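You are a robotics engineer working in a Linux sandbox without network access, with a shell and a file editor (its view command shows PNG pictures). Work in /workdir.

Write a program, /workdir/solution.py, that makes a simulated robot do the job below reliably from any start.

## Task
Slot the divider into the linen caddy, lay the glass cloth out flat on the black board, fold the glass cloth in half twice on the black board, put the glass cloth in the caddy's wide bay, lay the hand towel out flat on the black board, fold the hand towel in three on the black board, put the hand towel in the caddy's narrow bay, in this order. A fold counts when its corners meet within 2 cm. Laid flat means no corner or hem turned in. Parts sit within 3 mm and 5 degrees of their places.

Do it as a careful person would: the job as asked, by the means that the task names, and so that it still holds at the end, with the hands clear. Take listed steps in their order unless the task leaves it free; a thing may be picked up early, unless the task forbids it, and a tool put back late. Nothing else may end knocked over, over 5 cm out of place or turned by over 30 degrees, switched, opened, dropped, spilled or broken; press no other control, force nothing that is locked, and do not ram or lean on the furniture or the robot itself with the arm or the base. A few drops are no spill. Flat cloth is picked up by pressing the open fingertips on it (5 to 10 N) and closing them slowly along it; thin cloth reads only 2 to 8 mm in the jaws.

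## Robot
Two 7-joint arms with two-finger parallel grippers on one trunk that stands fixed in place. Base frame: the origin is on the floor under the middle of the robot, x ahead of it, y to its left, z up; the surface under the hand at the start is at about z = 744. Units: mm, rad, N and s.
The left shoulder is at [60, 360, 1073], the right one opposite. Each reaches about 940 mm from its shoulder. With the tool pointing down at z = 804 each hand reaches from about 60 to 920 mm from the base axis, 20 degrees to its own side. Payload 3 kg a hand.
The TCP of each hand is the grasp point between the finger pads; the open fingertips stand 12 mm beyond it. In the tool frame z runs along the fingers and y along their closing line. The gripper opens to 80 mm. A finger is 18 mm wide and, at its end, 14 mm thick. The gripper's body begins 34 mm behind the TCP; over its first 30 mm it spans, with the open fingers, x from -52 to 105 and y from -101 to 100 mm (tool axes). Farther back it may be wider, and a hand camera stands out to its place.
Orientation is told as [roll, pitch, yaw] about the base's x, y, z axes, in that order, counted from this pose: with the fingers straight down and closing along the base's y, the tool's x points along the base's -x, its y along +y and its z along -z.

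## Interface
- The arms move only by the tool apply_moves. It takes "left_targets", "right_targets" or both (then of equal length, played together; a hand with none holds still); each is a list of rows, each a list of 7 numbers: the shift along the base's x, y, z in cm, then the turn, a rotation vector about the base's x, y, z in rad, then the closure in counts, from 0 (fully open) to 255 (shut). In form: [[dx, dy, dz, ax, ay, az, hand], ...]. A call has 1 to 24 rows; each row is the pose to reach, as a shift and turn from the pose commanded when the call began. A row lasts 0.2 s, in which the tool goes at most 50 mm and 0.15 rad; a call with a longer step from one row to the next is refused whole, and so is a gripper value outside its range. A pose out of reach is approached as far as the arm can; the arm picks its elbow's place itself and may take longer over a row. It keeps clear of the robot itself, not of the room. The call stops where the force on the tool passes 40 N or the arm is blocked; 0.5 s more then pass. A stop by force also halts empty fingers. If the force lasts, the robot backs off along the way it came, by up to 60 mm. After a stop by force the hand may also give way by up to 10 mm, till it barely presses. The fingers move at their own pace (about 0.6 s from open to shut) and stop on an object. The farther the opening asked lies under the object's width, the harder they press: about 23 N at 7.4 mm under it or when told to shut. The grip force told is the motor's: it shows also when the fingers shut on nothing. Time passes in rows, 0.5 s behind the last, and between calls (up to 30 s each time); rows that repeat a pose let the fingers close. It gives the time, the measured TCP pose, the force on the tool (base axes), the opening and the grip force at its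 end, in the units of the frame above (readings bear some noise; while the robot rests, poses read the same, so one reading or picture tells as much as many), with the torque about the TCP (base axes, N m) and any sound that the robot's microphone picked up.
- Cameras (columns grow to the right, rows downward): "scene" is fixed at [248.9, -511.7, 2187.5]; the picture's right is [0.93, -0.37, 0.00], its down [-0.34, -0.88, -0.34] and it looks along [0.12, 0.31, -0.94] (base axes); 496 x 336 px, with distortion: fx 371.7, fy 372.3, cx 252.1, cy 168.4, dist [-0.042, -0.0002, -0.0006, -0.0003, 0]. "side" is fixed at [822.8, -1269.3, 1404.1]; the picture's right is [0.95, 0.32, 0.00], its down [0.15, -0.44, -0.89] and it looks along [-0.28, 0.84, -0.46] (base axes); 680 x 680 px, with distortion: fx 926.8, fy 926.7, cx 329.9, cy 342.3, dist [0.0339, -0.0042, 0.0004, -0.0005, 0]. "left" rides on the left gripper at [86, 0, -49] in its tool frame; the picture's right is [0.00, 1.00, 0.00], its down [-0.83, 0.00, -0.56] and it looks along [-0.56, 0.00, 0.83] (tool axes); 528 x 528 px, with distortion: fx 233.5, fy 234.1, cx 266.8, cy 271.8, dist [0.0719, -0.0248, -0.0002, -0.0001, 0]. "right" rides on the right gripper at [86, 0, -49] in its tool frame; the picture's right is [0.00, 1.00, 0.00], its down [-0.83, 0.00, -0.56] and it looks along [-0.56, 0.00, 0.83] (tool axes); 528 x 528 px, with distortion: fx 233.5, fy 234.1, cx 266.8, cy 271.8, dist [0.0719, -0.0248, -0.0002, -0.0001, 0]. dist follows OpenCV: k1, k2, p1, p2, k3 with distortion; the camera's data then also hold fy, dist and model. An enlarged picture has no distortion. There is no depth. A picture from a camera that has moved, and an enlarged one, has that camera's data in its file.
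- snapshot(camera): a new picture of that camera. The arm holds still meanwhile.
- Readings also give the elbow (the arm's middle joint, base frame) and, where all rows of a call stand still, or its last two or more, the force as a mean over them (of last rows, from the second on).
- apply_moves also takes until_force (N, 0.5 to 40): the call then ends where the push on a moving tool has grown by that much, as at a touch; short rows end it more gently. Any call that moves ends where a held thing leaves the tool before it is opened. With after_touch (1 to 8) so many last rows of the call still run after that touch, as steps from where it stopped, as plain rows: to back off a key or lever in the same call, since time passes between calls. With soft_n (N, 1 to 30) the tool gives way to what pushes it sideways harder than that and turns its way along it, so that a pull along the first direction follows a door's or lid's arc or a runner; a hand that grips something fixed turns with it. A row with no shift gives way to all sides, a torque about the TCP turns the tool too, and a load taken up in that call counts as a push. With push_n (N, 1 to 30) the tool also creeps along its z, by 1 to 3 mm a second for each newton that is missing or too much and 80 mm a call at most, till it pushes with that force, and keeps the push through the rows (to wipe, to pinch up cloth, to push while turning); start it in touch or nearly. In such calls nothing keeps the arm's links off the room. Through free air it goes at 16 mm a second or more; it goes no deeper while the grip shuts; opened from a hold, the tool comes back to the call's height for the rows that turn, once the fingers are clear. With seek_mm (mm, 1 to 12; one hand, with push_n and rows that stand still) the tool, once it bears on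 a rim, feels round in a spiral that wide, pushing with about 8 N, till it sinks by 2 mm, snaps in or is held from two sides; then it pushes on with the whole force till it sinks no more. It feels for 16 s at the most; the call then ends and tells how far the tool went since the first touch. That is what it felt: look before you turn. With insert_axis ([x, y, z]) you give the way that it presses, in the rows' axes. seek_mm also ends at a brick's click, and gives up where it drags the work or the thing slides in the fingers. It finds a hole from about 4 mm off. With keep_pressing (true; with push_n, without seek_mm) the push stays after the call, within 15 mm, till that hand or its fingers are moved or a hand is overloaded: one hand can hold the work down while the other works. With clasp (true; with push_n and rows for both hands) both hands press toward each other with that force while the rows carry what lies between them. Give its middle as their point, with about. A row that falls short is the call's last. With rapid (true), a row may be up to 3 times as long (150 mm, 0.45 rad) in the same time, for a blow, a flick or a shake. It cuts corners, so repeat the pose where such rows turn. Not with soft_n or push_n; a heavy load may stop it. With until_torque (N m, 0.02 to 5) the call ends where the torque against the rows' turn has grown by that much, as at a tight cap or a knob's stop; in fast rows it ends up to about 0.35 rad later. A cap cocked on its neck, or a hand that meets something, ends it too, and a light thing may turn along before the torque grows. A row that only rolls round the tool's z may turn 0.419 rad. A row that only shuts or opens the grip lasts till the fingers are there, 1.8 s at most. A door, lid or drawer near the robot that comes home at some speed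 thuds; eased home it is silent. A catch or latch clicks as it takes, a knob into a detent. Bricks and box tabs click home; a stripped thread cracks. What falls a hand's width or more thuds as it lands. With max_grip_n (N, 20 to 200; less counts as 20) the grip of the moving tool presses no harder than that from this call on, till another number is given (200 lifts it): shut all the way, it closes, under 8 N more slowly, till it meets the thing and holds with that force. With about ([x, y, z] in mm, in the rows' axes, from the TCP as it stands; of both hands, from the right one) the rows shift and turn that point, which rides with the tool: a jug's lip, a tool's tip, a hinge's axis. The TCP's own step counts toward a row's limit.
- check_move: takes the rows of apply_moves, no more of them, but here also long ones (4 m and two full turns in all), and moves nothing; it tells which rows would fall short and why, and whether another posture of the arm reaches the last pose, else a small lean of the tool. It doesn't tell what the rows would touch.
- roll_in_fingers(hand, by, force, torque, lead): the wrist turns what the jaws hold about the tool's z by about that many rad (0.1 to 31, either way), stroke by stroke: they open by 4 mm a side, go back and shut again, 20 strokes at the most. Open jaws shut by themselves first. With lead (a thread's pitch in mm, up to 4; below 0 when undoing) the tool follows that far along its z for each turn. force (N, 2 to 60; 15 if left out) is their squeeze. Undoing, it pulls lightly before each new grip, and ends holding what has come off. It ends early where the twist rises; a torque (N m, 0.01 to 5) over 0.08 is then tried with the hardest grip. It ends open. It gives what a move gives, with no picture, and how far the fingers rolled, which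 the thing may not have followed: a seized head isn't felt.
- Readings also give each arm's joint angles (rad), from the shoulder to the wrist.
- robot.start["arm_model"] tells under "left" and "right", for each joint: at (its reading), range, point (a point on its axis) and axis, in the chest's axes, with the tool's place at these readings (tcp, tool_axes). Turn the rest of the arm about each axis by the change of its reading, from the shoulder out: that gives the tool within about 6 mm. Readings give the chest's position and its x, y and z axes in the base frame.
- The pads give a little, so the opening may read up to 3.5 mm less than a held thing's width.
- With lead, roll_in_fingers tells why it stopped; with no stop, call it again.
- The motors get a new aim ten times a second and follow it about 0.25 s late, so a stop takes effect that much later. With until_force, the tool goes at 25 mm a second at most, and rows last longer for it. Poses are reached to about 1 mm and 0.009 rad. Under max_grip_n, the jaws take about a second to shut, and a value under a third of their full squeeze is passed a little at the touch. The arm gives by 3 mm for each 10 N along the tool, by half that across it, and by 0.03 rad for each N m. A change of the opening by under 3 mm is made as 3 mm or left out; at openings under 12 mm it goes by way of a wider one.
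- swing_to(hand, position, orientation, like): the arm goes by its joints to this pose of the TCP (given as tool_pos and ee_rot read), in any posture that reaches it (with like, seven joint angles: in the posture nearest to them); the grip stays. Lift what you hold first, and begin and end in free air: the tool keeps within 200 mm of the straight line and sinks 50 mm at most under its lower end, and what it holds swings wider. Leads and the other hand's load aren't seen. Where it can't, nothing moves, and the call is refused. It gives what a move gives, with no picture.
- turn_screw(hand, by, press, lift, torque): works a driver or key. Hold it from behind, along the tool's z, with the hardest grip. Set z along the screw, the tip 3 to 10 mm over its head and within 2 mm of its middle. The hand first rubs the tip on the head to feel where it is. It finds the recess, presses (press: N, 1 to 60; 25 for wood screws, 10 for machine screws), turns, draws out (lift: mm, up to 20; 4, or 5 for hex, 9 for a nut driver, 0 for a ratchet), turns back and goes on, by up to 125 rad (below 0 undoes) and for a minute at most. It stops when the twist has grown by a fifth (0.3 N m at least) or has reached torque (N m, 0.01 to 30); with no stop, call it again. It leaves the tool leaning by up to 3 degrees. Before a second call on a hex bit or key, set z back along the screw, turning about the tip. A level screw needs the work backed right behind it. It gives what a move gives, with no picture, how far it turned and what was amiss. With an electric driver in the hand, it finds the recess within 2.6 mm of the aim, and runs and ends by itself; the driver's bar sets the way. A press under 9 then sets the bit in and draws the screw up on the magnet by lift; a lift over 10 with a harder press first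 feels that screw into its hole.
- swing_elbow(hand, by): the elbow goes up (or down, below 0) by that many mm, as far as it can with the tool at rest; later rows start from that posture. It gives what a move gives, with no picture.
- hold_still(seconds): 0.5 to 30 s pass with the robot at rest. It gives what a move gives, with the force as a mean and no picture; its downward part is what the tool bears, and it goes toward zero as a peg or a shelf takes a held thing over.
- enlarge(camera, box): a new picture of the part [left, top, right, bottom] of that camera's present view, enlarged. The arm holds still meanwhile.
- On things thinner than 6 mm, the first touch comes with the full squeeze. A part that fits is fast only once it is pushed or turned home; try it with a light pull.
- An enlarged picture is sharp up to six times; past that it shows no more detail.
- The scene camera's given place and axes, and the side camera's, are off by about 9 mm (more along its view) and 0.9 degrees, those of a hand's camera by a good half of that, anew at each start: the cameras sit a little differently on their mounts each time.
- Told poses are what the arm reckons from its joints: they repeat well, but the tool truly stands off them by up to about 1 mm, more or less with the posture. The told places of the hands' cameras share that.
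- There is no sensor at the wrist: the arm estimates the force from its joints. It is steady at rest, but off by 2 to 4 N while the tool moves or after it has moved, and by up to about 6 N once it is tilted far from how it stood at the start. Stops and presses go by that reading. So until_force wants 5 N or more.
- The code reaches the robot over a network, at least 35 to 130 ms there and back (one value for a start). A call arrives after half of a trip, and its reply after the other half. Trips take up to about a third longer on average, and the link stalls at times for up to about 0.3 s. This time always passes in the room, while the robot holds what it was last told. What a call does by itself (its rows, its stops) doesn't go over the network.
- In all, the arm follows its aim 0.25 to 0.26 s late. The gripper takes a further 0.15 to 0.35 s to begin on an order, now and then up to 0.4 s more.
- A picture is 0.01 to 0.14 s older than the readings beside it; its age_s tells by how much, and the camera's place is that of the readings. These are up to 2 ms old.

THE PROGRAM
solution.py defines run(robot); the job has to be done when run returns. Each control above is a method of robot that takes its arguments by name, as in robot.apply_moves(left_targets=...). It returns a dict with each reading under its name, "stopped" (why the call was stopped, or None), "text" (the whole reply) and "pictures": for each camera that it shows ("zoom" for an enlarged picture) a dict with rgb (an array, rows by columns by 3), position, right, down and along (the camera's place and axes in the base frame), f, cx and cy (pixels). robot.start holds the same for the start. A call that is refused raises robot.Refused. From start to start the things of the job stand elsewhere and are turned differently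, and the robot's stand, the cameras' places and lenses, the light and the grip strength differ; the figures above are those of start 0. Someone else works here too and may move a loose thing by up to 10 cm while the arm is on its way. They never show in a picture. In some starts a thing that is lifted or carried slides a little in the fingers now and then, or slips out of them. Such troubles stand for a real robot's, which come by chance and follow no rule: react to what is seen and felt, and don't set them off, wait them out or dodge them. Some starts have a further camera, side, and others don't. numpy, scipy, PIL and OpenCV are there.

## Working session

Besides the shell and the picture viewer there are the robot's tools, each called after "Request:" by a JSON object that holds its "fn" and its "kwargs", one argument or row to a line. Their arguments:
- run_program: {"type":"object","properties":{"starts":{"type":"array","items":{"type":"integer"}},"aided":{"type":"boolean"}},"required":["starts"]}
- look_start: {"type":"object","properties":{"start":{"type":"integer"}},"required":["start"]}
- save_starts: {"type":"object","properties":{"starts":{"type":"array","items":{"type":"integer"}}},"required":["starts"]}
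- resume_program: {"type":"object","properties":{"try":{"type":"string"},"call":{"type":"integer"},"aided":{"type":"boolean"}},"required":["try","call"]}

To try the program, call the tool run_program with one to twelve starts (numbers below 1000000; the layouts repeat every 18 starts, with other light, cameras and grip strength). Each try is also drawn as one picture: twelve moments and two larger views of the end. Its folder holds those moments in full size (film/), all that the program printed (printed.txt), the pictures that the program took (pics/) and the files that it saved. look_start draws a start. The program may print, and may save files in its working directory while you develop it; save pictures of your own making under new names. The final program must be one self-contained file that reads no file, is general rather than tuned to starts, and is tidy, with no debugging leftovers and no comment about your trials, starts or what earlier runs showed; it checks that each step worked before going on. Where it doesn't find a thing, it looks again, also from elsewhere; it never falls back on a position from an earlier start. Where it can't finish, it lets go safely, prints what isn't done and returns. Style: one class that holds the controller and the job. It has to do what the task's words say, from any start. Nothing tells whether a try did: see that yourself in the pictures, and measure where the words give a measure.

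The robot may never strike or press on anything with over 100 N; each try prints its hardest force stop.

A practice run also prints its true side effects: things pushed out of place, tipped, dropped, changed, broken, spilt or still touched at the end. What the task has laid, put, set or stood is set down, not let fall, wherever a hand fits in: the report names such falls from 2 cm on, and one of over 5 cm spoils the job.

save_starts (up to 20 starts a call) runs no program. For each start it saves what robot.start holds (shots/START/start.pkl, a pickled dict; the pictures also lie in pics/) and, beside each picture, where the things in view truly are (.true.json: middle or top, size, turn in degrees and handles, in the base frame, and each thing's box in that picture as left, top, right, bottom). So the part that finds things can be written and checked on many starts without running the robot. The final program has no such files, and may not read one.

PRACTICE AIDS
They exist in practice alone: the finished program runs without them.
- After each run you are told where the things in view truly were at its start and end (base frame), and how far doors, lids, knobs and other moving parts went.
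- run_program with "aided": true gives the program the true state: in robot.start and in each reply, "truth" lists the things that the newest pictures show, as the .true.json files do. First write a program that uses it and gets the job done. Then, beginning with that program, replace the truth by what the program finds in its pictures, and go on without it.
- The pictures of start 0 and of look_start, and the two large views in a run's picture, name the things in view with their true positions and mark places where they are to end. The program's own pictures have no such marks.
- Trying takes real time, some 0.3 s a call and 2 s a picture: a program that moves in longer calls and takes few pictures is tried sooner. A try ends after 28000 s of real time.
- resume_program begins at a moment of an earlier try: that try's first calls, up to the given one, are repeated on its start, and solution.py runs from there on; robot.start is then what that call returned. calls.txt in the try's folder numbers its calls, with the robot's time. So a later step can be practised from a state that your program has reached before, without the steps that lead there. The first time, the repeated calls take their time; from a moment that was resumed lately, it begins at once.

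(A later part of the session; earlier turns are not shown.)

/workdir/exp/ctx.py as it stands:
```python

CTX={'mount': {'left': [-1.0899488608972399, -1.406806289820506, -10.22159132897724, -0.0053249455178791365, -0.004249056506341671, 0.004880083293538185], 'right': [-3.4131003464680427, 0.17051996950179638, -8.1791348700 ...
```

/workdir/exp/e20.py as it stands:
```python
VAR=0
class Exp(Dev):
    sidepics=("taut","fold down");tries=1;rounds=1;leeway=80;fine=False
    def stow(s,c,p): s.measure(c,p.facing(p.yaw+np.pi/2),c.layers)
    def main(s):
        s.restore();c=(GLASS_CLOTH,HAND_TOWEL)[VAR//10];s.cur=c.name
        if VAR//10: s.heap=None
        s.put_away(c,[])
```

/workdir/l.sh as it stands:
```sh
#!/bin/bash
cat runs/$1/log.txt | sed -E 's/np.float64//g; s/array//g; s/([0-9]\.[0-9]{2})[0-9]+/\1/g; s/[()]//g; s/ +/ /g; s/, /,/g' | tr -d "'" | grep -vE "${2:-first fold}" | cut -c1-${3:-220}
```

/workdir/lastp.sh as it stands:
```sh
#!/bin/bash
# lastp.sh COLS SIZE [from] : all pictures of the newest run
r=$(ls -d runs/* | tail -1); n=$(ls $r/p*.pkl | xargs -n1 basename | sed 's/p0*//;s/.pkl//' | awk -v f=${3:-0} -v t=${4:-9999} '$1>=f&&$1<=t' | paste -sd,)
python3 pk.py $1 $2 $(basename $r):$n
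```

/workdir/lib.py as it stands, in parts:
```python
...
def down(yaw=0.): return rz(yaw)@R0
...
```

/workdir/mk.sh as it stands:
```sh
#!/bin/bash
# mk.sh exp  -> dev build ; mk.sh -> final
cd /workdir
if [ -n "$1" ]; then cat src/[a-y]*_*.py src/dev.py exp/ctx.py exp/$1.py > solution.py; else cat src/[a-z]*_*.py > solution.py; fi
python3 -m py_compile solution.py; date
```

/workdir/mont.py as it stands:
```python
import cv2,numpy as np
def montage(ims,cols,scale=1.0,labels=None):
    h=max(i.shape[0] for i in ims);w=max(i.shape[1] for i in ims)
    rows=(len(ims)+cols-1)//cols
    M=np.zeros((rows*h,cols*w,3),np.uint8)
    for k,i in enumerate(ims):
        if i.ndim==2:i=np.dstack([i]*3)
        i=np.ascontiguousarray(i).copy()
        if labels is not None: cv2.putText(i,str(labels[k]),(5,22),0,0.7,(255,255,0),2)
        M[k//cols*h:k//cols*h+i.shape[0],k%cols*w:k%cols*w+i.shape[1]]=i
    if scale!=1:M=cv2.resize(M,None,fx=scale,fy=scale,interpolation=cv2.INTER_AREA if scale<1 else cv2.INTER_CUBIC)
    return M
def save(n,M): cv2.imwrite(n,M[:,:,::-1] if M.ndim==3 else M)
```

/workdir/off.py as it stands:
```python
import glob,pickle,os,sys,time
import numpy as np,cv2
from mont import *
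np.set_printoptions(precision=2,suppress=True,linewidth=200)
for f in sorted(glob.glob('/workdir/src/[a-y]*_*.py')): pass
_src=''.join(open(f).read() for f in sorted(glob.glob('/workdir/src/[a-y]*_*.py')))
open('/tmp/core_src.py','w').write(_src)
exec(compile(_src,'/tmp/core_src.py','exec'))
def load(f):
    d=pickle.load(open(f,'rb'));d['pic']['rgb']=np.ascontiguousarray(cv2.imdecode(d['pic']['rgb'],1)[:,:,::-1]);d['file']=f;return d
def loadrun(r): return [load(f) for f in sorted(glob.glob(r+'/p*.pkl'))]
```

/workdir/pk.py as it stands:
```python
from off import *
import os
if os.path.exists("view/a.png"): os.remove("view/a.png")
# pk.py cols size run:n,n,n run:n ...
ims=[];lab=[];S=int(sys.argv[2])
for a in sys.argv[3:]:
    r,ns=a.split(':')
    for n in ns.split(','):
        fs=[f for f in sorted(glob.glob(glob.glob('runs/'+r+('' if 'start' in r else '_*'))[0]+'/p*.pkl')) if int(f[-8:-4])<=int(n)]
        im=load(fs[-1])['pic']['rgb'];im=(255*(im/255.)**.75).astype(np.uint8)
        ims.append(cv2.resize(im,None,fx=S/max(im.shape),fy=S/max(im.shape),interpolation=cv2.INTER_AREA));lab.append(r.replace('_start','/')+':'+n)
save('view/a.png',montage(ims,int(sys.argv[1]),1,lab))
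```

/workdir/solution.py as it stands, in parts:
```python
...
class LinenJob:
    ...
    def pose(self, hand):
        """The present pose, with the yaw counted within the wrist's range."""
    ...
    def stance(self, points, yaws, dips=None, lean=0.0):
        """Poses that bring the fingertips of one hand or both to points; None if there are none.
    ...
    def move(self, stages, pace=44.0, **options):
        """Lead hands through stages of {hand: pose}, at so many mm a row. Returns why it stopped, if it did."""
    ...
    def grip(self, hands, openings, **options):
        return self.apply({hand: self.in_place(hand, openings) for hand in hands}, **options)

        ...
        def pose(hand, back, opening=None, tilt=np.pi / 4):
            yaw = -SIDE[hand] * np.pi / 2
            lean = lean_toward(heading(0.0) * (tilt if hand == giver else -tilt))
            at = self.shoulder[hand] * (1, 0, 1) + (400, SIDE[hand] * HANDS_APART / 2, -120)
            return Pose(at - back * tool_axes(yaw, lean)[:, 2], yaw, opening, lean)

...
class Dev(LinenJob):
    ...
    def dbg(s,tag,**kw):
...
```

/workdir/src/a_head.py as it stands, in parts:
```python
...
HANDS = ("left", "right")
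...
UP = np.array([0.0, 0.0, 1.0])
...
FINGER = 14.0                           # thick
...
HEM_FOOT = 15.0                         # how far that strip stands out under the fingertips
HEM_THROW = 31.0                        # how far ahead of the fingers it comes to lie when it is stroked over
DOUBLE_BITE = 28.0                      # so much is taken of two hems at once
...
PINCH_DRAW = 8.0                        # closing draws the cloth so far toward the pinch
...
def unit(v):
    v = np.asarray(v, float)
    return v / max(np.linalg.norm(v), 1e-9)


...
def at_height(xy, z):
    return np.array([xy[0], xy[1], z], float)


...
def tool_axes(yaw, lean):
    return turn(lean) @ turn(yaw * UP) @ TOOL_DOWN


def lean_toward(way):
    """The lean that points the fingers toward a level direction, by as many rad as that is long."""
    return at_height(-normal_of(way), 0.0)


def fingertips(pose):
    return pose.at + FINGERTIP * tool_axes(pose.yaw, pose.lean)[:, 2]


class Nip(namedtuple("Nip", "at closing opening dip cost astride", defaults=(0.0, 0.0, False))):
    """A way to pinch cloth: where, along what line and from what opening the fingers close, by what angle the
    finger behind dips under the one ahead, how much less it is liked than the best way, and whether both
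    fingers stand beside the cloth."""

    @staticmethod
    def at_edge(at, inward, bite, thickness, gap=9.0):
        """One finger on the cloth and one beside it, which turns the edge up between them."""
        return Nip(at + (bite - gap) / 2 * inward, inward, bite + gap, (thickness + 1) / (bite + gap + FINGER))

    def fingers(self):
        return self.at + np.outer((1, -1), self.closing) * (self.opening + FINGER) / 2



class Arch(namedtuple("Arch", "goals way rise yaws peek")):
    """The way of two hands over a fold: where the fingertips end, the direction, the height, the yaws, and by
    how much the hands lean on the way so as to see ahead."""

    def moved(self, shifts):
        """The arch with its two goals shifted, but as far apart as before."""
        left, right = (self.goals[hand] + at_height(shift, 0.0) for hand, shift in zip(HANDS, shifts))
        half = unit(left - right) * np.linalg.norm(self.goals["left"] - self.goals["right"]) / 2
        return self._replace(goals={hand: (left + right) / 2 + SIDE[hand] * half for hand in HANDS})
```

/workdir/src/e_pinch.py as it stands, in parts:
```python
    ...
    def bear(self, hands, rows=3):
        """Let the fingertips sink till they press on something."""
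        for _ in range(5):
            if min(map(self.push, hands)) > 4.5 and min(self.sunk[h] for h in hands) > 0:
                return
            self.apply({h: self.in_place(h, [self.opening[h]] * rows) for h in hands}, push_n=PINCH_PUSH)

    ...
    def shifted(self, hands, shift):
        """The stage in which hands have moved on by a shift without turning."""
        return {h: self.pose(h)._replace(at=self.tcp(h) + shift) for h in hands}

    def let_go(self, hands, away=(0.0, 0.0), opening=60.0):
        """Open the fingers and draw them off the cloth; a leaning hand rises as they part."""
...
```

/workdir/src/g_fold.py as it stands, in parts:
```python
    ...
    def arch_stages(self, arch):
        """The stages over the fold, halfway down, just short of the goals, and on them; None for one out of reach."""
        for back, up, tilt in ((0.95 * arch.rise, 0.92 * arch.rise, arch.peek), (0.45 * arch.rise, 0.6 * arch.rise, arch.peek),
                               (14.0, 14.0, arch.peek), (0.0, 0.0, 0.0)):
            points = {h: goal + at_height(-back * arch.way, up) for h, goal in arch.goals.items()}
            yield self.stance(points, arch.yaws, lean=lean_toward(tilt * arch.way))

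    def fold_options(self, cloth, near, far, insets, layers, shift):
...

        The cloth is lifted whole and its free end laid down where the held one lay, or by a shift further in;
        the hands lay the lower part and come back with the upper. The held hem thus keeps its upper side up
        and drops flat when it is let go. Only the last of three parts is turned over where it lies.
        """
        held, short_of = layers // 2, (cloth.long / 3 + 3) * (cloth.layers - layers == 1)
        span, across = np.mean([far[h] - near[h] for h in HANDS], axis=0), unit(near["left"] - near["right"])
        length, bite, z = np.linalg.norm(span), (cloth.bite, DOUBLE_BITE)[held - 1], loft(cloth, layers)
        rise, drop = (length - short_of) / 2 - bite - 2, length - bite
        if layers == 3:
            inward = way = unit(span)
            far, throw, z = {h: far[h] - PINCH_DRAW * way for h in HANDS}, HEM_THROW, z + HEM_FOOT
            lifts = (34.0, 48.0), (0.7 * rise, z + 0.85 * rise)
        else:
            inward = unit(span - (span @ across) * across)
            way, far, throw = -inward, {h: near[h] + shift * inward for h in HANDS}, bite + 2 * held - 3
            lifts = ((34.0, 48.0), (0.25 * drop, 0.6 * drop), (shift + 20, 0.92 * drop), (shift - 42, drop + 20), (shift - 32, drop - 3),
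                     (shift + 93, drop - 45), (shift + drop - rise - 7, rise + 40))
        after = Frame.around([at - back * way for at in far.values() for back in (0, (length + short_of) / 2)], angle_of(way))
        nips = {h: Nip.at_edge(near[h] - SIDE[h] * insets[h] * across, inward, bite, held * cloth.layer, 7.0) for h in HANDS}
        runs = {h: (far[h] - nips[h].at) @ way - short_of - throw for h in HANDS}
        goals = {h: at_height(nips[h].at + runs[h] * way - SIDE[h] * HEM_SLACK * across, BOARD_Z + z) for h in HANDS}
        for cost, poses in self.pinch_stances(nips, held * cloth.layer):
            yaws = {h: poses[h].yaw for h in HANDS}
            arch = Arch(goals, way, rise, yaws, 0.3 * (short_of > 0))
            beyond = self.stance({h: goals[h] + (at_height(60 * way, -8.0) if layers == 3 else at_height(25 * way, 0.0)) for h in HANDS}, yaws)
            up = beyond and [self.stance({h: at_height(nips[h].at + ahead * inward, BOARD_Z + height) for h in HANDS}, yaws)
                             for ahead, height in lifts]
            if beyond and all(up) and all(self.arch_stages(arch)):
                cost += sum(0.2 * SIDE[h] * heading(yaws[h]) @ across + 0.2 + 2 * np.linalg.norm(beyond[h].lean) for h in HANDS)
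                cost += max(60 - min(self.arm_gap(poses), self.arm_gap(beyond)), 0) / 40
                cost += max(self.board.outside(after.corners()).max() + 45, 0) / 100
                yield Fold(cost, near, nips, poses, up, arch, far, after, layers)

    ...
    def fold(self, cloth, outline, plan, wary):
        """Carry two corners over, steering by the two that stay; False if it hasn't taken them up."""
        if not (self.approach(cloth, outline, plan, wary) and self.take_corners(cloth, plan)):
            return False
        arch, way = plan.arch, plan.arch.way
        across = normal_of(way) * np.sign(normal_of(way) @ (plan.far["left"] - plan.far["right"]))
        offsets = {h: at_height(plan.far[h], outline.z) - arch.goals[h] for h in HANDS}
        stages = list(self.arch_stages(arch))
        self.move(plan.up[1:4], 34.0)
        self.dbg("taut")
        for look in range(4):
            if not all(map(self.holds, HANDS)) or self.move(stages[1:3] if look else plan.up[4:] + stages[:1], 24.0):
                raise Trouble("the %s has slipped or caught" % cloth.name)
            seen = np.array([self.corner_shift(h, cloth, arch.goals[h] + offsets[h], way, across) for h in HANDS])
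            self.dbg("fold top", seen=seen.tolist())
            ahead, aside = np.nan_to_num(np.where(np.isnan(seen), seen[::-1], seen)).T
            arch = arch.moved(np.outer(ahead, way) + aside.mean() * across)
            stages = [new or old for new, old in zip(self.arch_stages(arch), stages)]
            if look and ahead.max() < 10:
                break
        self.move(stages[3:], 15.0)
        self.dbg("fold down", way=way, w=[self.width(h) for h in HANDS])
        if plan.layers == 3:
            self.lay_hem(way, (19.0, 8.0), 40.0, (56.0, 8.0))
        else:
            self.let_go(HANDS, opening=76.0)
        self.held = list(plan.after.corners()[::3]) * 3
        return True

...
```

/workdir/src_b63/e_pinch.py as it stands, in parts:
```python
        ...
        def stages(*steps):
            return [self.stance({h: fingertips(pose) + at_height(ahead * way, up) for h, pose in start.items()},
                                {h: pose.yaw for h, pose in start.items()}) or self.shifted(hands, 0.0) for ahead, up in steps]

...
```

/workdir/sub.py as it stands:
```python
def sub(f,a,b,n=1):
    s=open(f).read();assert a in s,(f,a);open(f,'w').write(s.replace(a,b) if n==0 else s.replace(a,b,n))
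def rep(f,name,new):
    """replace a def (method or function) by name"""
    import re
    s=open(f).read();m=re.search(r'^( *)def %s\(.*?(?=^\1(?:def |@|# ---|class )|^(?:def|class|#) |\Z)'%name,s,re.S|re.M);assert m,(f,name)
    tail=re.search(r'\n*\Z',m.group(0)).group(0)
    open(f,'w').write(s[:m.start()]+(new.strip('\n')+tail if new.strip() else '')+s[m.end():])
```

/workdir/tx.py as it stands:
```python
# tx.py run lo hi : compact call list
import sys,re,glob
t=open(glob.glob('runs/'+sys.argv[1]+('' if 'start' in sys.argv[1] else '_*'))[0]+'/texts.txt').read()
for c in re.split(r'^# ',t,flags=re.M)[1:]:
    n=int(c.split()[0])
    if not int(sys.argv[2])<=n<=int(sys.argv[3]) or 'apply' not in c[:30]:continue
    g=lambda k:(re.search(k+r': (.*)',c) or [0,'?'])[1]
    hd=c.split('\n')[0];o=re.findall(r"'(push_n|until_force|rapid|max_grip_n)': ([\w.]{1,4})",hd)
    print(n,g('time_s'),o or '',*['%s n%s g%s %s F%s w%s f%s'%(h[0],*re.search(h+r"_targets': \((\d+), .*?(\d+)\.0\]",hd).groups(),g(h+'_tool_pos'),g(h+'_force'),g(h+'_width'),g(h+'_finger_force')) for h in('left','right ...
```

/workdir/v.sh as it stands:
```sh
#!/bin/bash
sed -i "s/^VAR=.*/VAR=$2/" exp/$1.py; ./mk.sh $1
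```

Request:
{"fn": "resume_program", "kwargs": {
  "try": "087_start27",
  "call": 198,
  "aided": true
}}

```text
start 27: the program ran to its end; ended at 328 s after 13 calls; force stops 0; side effects: none; picture: runs/089_start27/film.png
truly, at the start (base frame, mm): divider middle [741.0, -730.0, 766.0], turned 18.0 degrees; glass cloth middle [471.0, 39.0, 774.0], its own corners [[492.0, 18.0, 741.0], [493.0, -76.0, 757.0], [534.0, 0.0, 755.0], [405.0, 177.0, 741.0]], 16% lying open; black board top [575.0, -322.0, 744.0], turned -90.0 degrees; caddy's wide bay top [480.0, -836.0, 746.0], turned -90.0 degrees; hand towel middle [689.0, 56.0, 761.0], its own corners [[715.0, 52.0, 743.0], [744.0, -43.0, 765.0], [772.0, 33.0, 761.0], [710.0, 181.0, 746.0]], 31% lying open; caddy's narrow bay top [480.0, -651.0, 746.0], turned -90.0 degrees; linen caddy middle [480.0, -755.0, 767.0], turned -90.0 degrees
truly, at the end (base frame, mm): divider middle [479.0, -733.0, 772.0], turned 90.0 degrees; glass cloth middle [510.0, -245.0, 749.0], its own corners [[386.0, -188.0, 745.0], [383.0, -210.0, 758.0], [391.0, -209.0, 758.0], [405.0, -201.0, 745.0]], 27% lying open; black board top [575.0, -322.0, 744.0], turned -90.0 degrees; caddy's wide bay top [478.0, -836.0, 746.0], turned -90.0 degrees; hand towel middle [689.0, 56.0, 761.0], its own corners [[715.0, 52.0, 743.0], [744.0, -43.0, 765.0], [772.0, 33.0, 761.0], [710.0, 181.0, 746.0]], 31% lying open; caddy's narrow bay top [478.0, -651.0, 746.0], turned -90.0 degrees
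```

```bash
cd /workdir; ./l.sh '089*' xxx 260; ./lastp.sh 4 420 0
```

```text
[0 320|0] [[ 570.6,-206.6,757.6],[ 415.9,-232.3,757.3]] [-0.2 1. ]
[3 323|19] DBG open {} [[387,-189,745],[388,-215,765],[394,-213,765],[405,-203,745]] 0.27
[5 324|25] DBG stroke {} [[385,-188,745],[382,-209,755],[391,-207,756],[404,-201,745]] 0.27
[6 326|31] [[ 565.2,-168.7,748.4],[ 410. ,-192.9,748.4]]
[8 326|34] DBG press {} [[386,-188,747],[383,-207,745],[392,-206,747],[405,-201,744]] 0.26
[11 327|42] DBG end {} [[386,-188,745],[383,-210,758],[391,-209,758],[405,-201,745]] 0.27
[13 327|45] END
```

View /workdir/view/a.png

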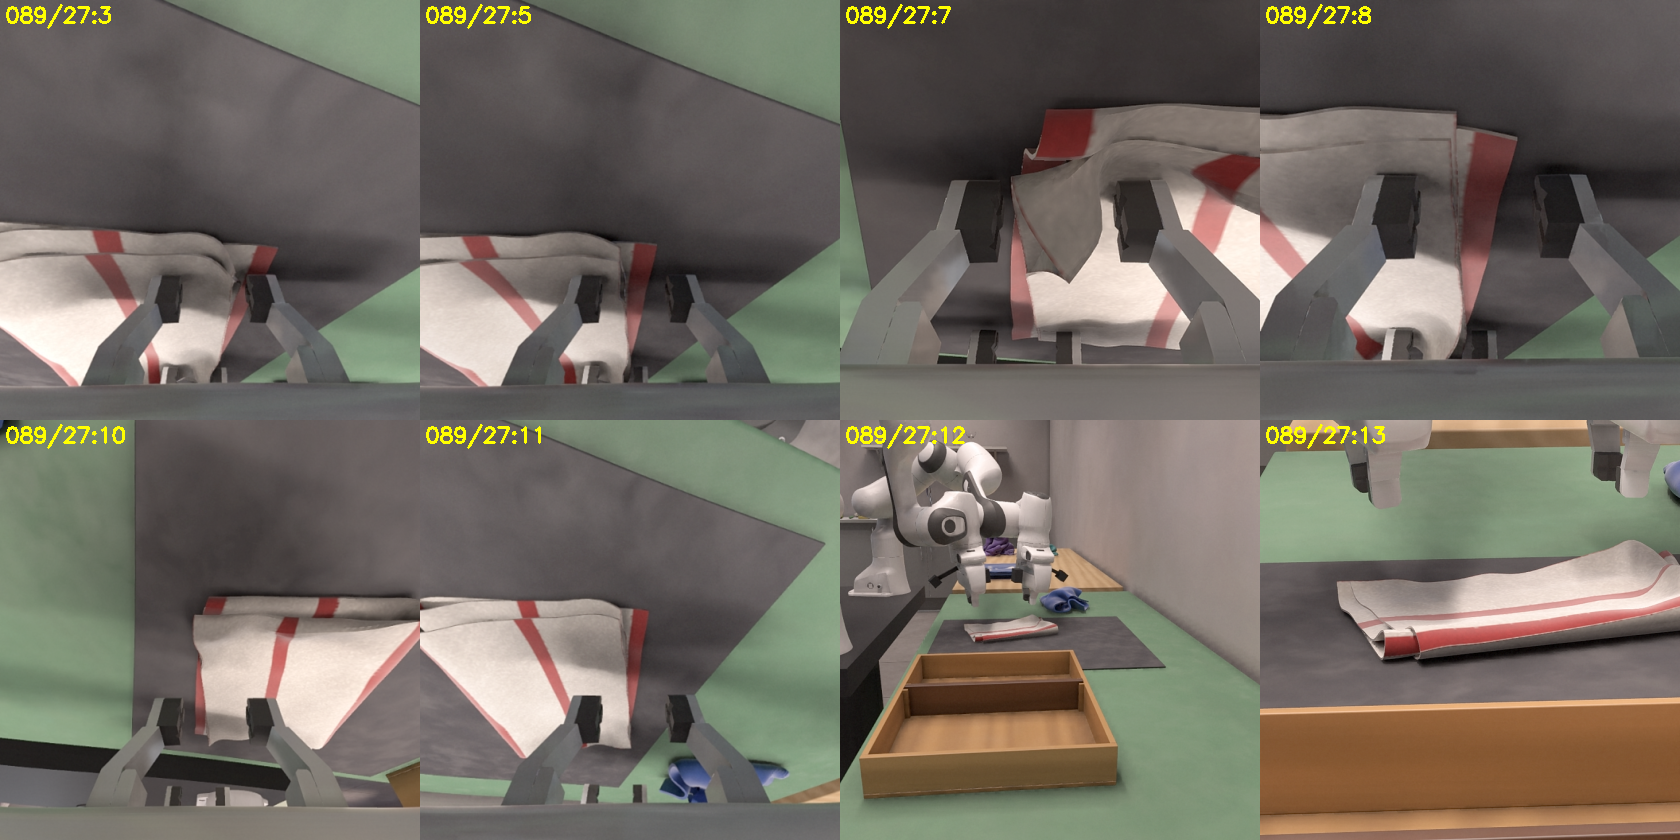

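```bash
cd /workdir && python3 - <<'E'
from off import *
d=pickle.load(open('runs/087_start27/d0003_measured.pkl','rb'));print(d['corners'],d['truth']['own_corners'])
d=pickle.load(open('runs/087_start27/d0006_pair.pkl','rb'));print(d['nips'])
E
python3 tx.py 087_start27 6 13 | cut -c1-330; python3 pk.py 3 600 087_start27:3,5,6
```

```text
[[587.0, -160.0], [382.0, -219.0], [456.0, -519.0], [669.0, -473.0]] [[458.0, -522.0, 746.0], [384.0, -222.0, 752.0], [386.0, -223.0, 757.0], [469.0, -516.0, 757.0]]
{'left': (array([ 557.74, -179.42]), array([ 0.27, -0.96]), 35.0, 0.10204081632653061, 0.0, False), 'right': (array([ 403.81, -223.27]), array([ 0.27, -0.96]), 35.0, 0.10204081632653061, 0.0, False)}
7 299.2  l n5 g143 [558.1, -178.3, 765.2] F[0.1, 0.1, -0.2] w34.6 f0.0 r n5 g143 [402.2, -221.7, 765.1] F[-0.2, -0.8, -0.2] w35.3 f0.1 
8 300.8 [('push_n', '7.5')] l n5 g143 [557.5, -179.6, 760.0] F[-1.7, 2.1, 8.2] w35.0 f1.0 r n5 g143 [403.2, -222.7, 759.8] F[0.1, -1.1, 7.8] w35.3 f0.0 
9 302.0 [('push_n', '7.5')] l n3 g143 [558.3, -180.1, 758.3] F[-0.5, -0.7, 6.0] w34.6 f0.5 r n3 g143 [402.6, -222.8, 758.5] F[-1.6, -0.5, 4.7] w35.7 f0.8 
10 303.8 [('push_n', '7.5')] l n4 g255 [557.2, -181.1, 759.0] F[-1.6, -1.4, 6.7] w1.8 f41.5 r n4 g255 [404.8, -222.2, 761.3] F[3.5, 1.5, 4.6] w1.8 f41.8 
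11 305.3  l n1 g255 [560.1, -186.1, 781.7] F[-0.6, -0.8, -1.8] w1.8 f41.7 r n1 g255 [405.5, -230.5, 784.8] F[-0.8, 0.6, -0.7] w1.8 f42.1 
12 306.4  l n2 g255 [567.5, -212.1, 803.3] F[-1.6, -0.8, -0.6] w1.8 f41.6 r n2 g255 [411.8, -256.2, 804.4] F[-1.1, 0.5, -1.3] w1.8 f41.8 
```

View /workdir/view/a.png

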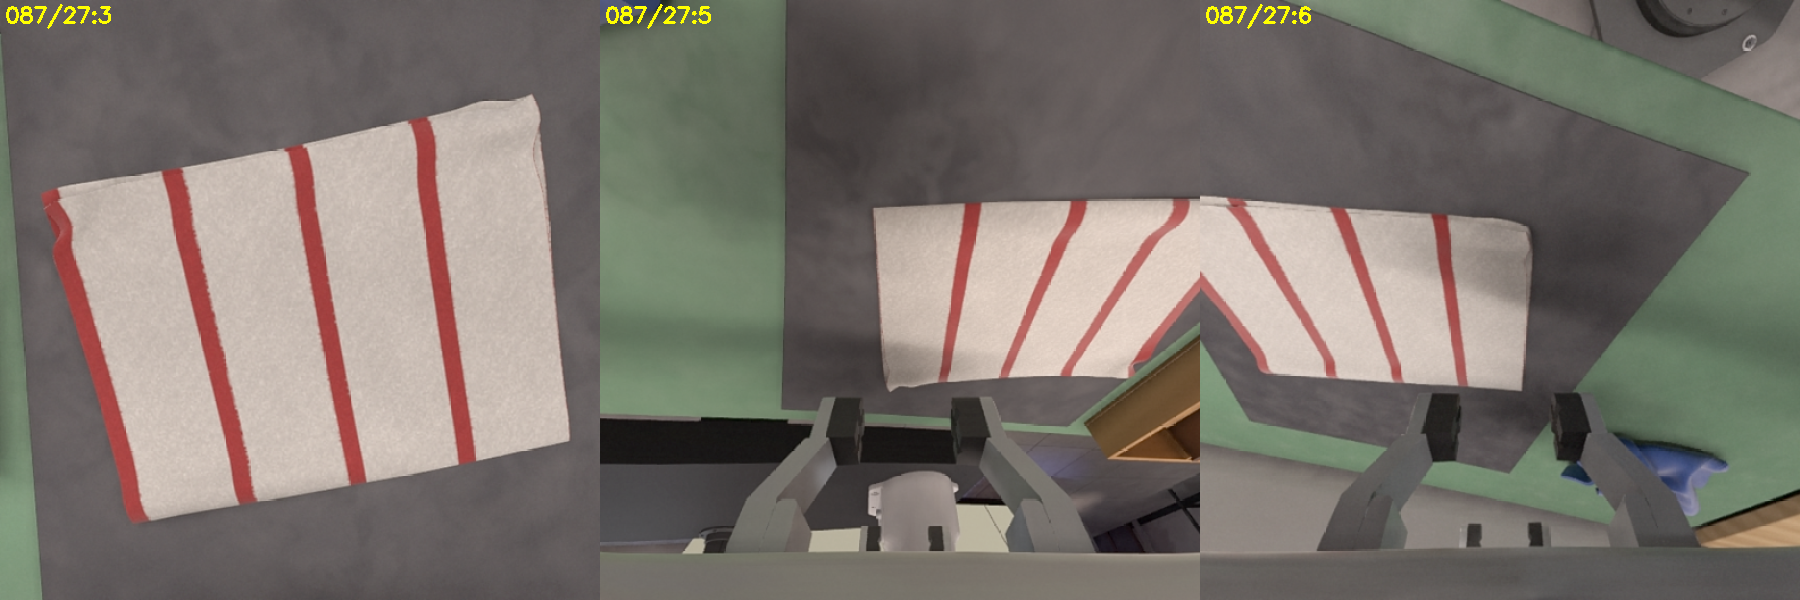

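```bash
cd /workdir && cat > /tmp/p.py <<'E'
from sub import *
s=open('src/a_head.py').read().replace("\n\n\n\nclass Arch","\n\n\nclass Arch")+"\n";open('src/a_head.py','w').write(s)
rep('src/e_pinch.py','lay_hem','''    @staticmethod
    def raised(poses, opening):
        """The poses raised so that the lower finger of a leaning hand keeps the height of the fingertips' middle."""
        return {h: p._replace(at=p.at + abs(tool_axes(p.yaw, p.lean)[2, 1]) * (opening / 2 + FINGER) * UP) for h, p in poses.items()}

    def lay_hem(self, way, tilted, opening, stroked, pressed=False):
        """Let go of a hem that stands upright under both hands, stroke it over forward and, if asked, press it down.

        The fingers open when they are so far ahead and down as tilted says, and go on to stroked.
        """
        def stage(ahead, down):
            poses = self.stance({h: fingertips(pose) + at_height(ahead * way, -down) for h, pose in start.items()},
                                {h: pose.yaw for h, pose in start.items()})
            return self.raised(poses or self.shifted(HANDS, 0.0), opening - 2 * FINGER * pressed)

        start = {h: self.pose(h) for h in HANDS}
        self.move([stage(*tilted)], 12.0)
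        self.dbg("tilted")
        self.grip(HANDS, [opening])
        self.dbg("opened")
        self.move([stage(*stroked)], 12.0)
        self.dbg("stroked")
        if pressed:
            self.bear(HANDS)
        self.move([self.shifted(HANDS, height * UP) for height in (28, 110)])
''')
sub('src/g_fold.py','''        """The stages over the fold, halfway down, just short of the goals, and on them; None for one out of reach."""
        for back, up, tilt in ((0.95 * arch.rise, 0.92 * arch.rise, arch.peek), (0.45 * arch.rise, 0.6 * arch.rise, arch.peek),
                               (14.0, 14.0, arch.peek), (0.0, 0.0, 0.0)):
            points = {h: goal + at_height(-back * arch.way, up) for h, goal in arch.goals.items()}
            yield self.stance(points, arch.yaws, lean=lean_toward(tilt * arch.way))
''','''        """The stages from over the fold down to the goals; None for one out of reach.

        The second is taut and rolls the fold to its place, as lower down a pull would only drag the whole cloth.
        """
        for back, up in [*arch.rise * np.array([(0.95, 0.85), (0.46, 0.74), (0.24, 0.45)]), (10.0, 15.0), (0.0, 0.0)]:
            points = {h: goal + at_height(-back * arch.way, up) for h, goal in arch.goals.items()}
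            yield self.stance(points, arch.yaws, lean=lean_toward(arch.peek * (up > 0) * arch.way))
''')
sub('src/g_fold.py','''        rise, drop = (length - short_of) / 2 - bite - 2, length - bite
        if layers == 3:
            inward = way = unit(span)
            far, throw, z = {h: far[h] - PINCH_DRAW * way for h in HANDS}, HEM_THROW, z + HEM_FOOT
''','''        throw = HEM_THROW[layers]
        rise, drop = (length - short_of) / 2 - throw - 2, length - bite
        if layers == 3:
            inward = way = unit(span)
            far, rise, z = {h: far[h] - PINCH_DRAW * way for h in HANDS}, 0.92 * rise, z + HEM_FOOT
''')
sub('src/g_fold.py',"way, far, throw = -inward, {h: near[h] + shift * inward for h in HANDS}, bite + 2 * held - 3","way, far, z = -inward, {h: near[h] + shift * inward for h in HANDS}, 0.6 * z + 2.5")
sub('src/g_fold.py',"(shift + drop - rise - 7, rise + 40))","(shift + drop - rise + 5, rise + 28))")
sub('src/g_fold.py',"at_height(25 * way, 0.0))","at_height(36 * way, 0.0))")
sub('src/g_fold.py','''            if not all(map(self.holds, HANDS)) or self.move(stages[1:3] if look else plan.up[4:] + stages[:1], 24.0):
''','''            if not all(map(self.holds, HANDS)) or self.move(stages[look == 1:-1] if look else plan.up[4:] + stages[:1], 24.0):
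''')
sub('src/g_fold.py',"for look in range(4):","for look in range(3):")
sub('src/g_fold.py',"if look and ahead.max() < 10:","if look and np.abs(ahead).max() < 12:")
sub('src/g_fold.py',"self.move(stages[3:], 15.0)","self.move([self.raised(stages[-1], 0.0)], 15.0)")
sub('src/g_fold.py',"self.let_go(HANDS, opening=76.0)","self.lay_hem(way, (0.0, 0.0), 56.0, (33.0, 0.3 * plan.layers), True)")
sub('src/a_head.py',"HEM_THROW = 31.0                        # how far ahead of the fingers it comes to lie when it is stroked over","HEM_THROW = {2: 24.0, 3: 31.0, 4: 16.0}  # how far ahead of the fingers a hem comes to lie, by the layers of the fold")
sub('src/e_pinch.py',"opening - 2 * FINGER * pressed)","opening - 2 * FINGER)")
E
PYTHONPATH=. python3 /tmp/p.py; sed -i 's/sidepics=("taut","fold down");tries=1;/sidepics=();tries=1;/' exp/e20.py; cp exp/ctx19.txt exp/ctx.py; ./v.sh e20 10;python3 /tmp/undef.py solution.py
```

```text
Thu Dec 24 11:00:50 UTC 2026
self.?  {'leeway', 'yaw', 'at', 'closing', 'tries', 'flipcost', 'goals', 'rounds', '_replace'}
unused {'json', '__getattr__', 'jaws', 'work'}
```

Request:
{"fn": "resume_program", "kwargs": {
  "try": "022_start19",
  "call": 96,
  "aided": true
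}}

```text
start 19: the program ran to its end; ended at 222 s after 54 calls; force stops 0; side effects: none; picture: runs/090_start19/film.png
truly, at the start (base frame, mm): divider middle [819.0, -449.0, 766.0], turned -4.0 degrees; glass cloth middle [584.0, 359.0, 769.0], its own corners [[599.0, 344.0, 741.0], [591.0, 248.0, 748.0], [627.0, 354.0, 741.0], [517.0, 497.0, 741.0]], 17% lying open; black board top [675.0, -22.0, 744.0], turned -90.0 degrees; caddy's wide bay top [580.0, -536.0, 746.0], turned -90.0 degrees; hand towel middle [802.0, 304.0, 761.0], its own corners [[829.0, 296.0, 743.0], [851.0, 204.0, 771.0], [877.0, 267.0, 758.0], [822.0, 449.0, 749.0]], 32% lying open; caddy's narrow bay top [580.0, -351.0, 746.0], turned -90.0 degrees; linen caddy middle [580.0, -455.0, 767.0], turned -90.0 degrees
truly, at the end (base frame, mm): divider middle [580.0, -432.0, 772.0], turned -90.0 degrees; glass cloth middle [584.0, 359.0, 769.0], its own corners [[599.0, 344.0, 741.0], [591.0, 248.0, 748.0], [627.0, 354.0, 741.0], [517.0, 497.0, 741.0]], 17% lying open; black board top [675.0, -22.0, 744.0], turned -90.0 degrees; caddy's wide bay top [580.0, -536.0, 746.0], turned -90.0 degrees; hand towel middle [639.0, 9.0, 754.0], its own corners [[585.0, 131.0, 773.0], [586.0, -110.0, 764.0], [685.0, -106.0, 768.0], [687.0, 129.0, 755.0]], 35% lying open; caddy's narrow bay top [579.0, -351.0, 746.0], turned -90.0 degrees; linen caddy middle [579.0, -455.0, 767.0], turned -90.0 degrees
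```

```bash
cd /workdir; ./l.sh '090*' xxx 260; ./lastp.sh 6 320 0
```

```text
[5 162|9] flat? [ 6.6 -8.8 5.4 7.3] -0.24 4.09 5.19 1.02 -13.28
[5 162|9] DBG look {} [[435,136,752],[431,-110,747],[784,-108,753],[783,125,747]] 1.0
[5 162|10] first fold 0.0
[8 166|16] DBG pair {shown: 1.0,count: 849} [[435,136,752],[431,-110,747],[784,-108,753],[783,125,747]] 1.0
[11 172|30] felt {left: 0.4,3.2,right: -0.5,3.2}
[12 174|36] pinched [left,True,3.51,2.9,28.2,8.3,right,True,2.61,3.1,28.1,7.3]
[13 174|39] lifted [2.6,2.9]
[15 179|57] DBG taut {} [[848,119,753],[855,-124,761],[819,-108,1109],[822,122,1107]] 0.13
[18 184|81] DBG fold top {seen: [[22.0,4.0],[24.0,-7.0]]} [[811,127,747],[801,-118,750],[552,-101,845],[555,125,844]] 0.77
[21 186|93] DBG fold top {seen: [[1.0,6.0],[2.0,-5.0]]} [[810,127,747],[801,-118,750],[654,-104,780],[657,121,779]] 0.69
[22 188|99] DBG fold down {way: [ 1.,-0.],w: [2.6,2.6]} [[810,127,747],[801,-118,750],[671,-104,766],[671,122,765]] 0.68
[30 197|133] DBG measured {layers: 2,size: [240.5,235.2],errors: [ -8. ,10.3,-10.1,19.2],blunt: 3.74,strays: 4.74} [[814,128,747],[809,-117,750],[692,-106,759],[694,125,757]] 0.67
[30 197|133] second fold 0.96
[33 200|143] DBG pair {shown: 1.0,count: 1431} [[814,128,747],[809,-117,750],[692,-106,759],[694,125,757]] 0.67
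[36 205|156] felt {left: 2.9,2.8,right: 1.2,2.9}
[37 207|163] pinched [left,True,5.59,4.2,28.1,9.2,right,True,3.84,3.9,27.9,7.9]
[38 208|167] lifted [4.2,3.6]
[40 210|178] DBG taut {} [[750,132,841],[746,-108,851],[700,-109,764],[698,126,763]] 0.47
[43 211|187] DBG fold top {seen: [[0.5,-3.0],[-4.5,-4.0]]} [[695,133,844],[688,-106,852],[701,-109,762],[700,126,758]] 0.35
[46 213|198] DBG fold top {seen: [[-1.0,3.0],[1.0,-3.0]]} [[633,131,793],[630,-106,801],[695,-108,766],[698,126,758]] 0.35
[47 215|202] DBG fold down {way: [-1.,0.],w: [4.2,3.6]} [[623,132,778],[620,-106,787],[690,-108,768],[691,126,762]] 0.33
[54 222|222] DBG measured {layers: 3,size: [115.7,255.1],errors: [ 3.3,-4. ,-3.2,4.4],blunt: 4.12,strays: 5.6} [[585,131,773],[586,-110,764],[685,-106,768],[687,129,755]] 0.35
[54 222|222] END
```

View /workdir/view/a.png

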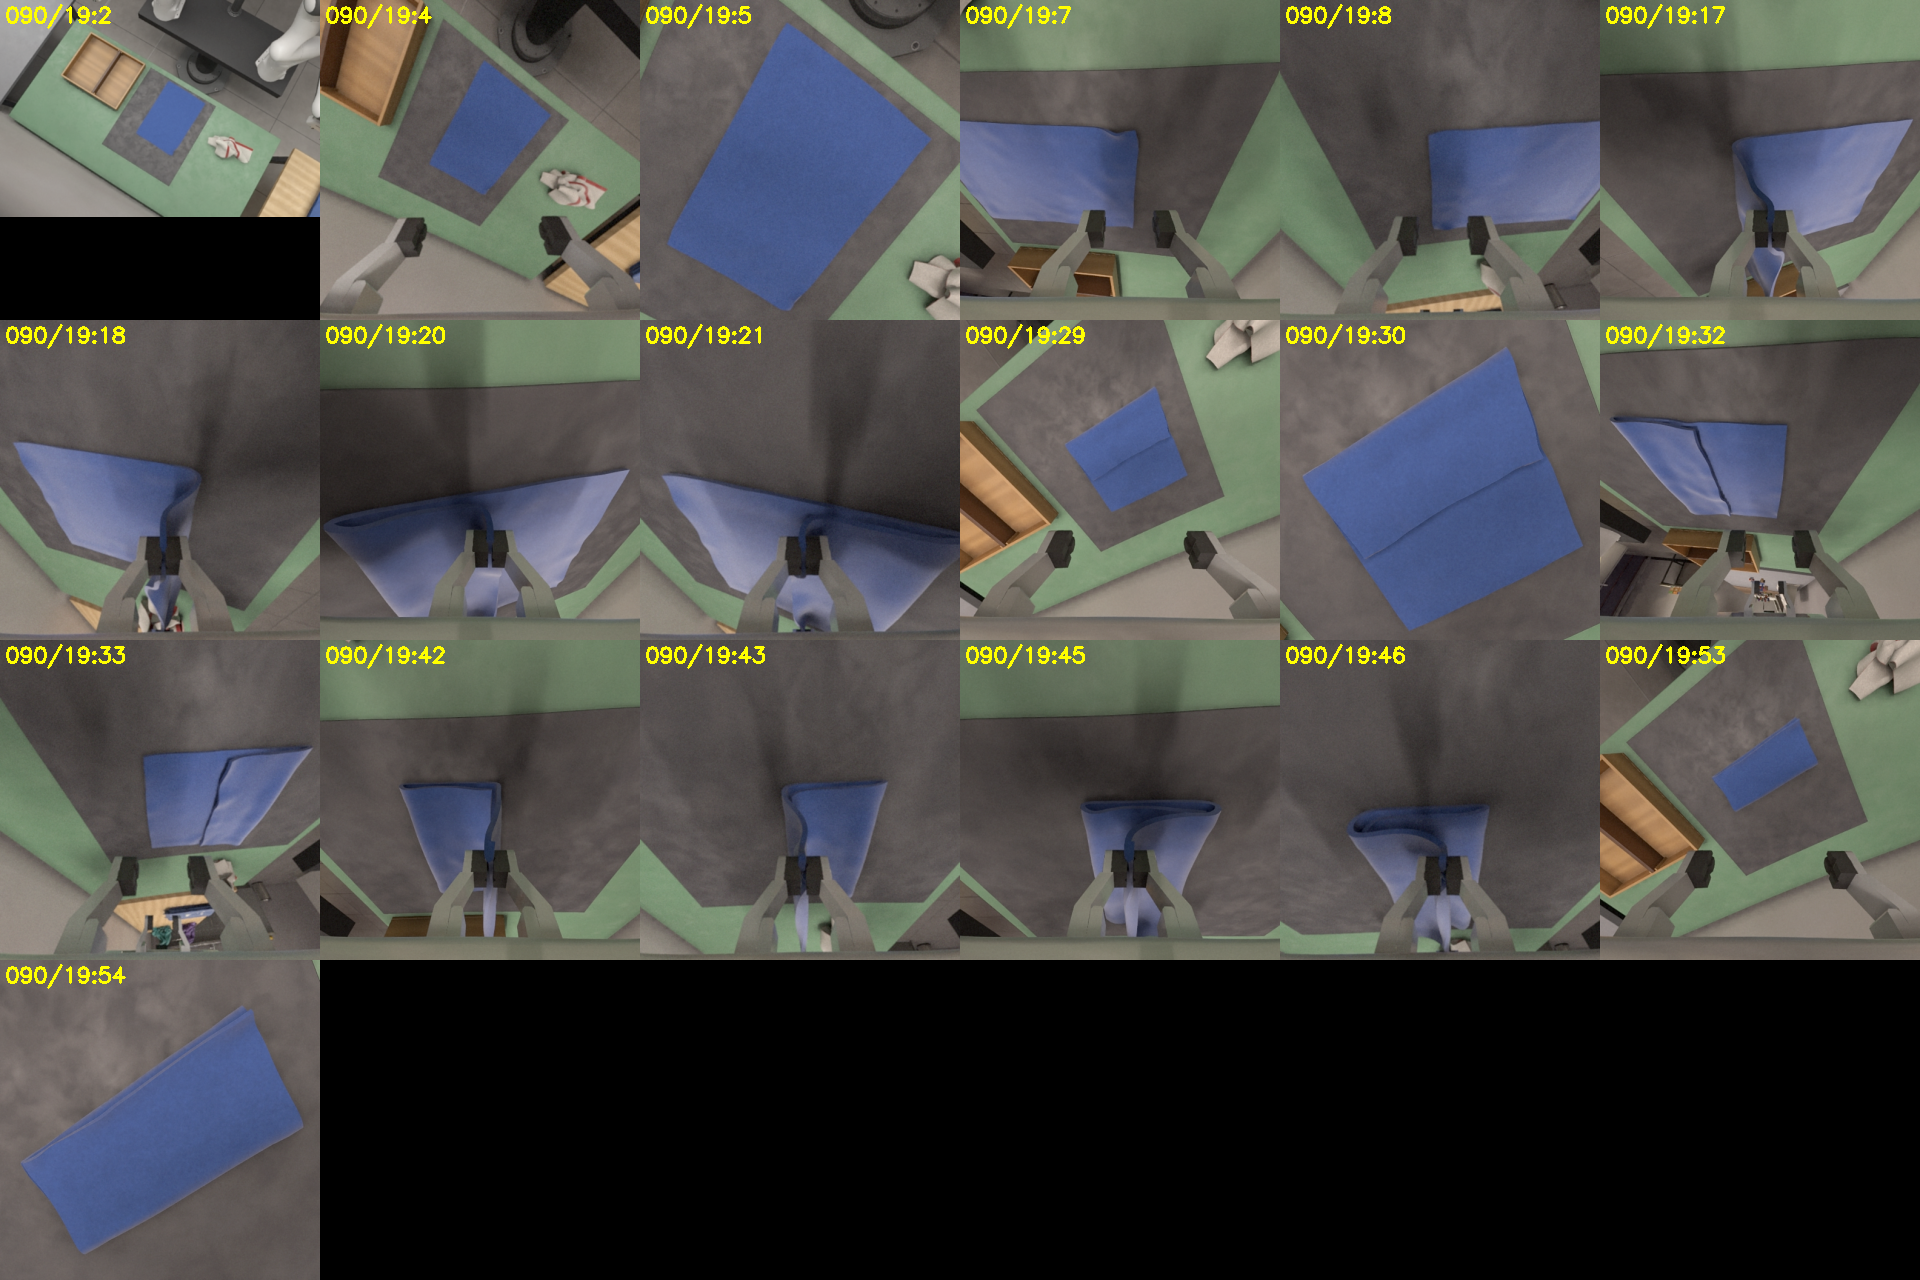

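```bash
cd /workdir && ./v.sh e21 0 && cp -r src src_b91
```

```text
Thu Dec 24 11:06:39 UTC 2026
```

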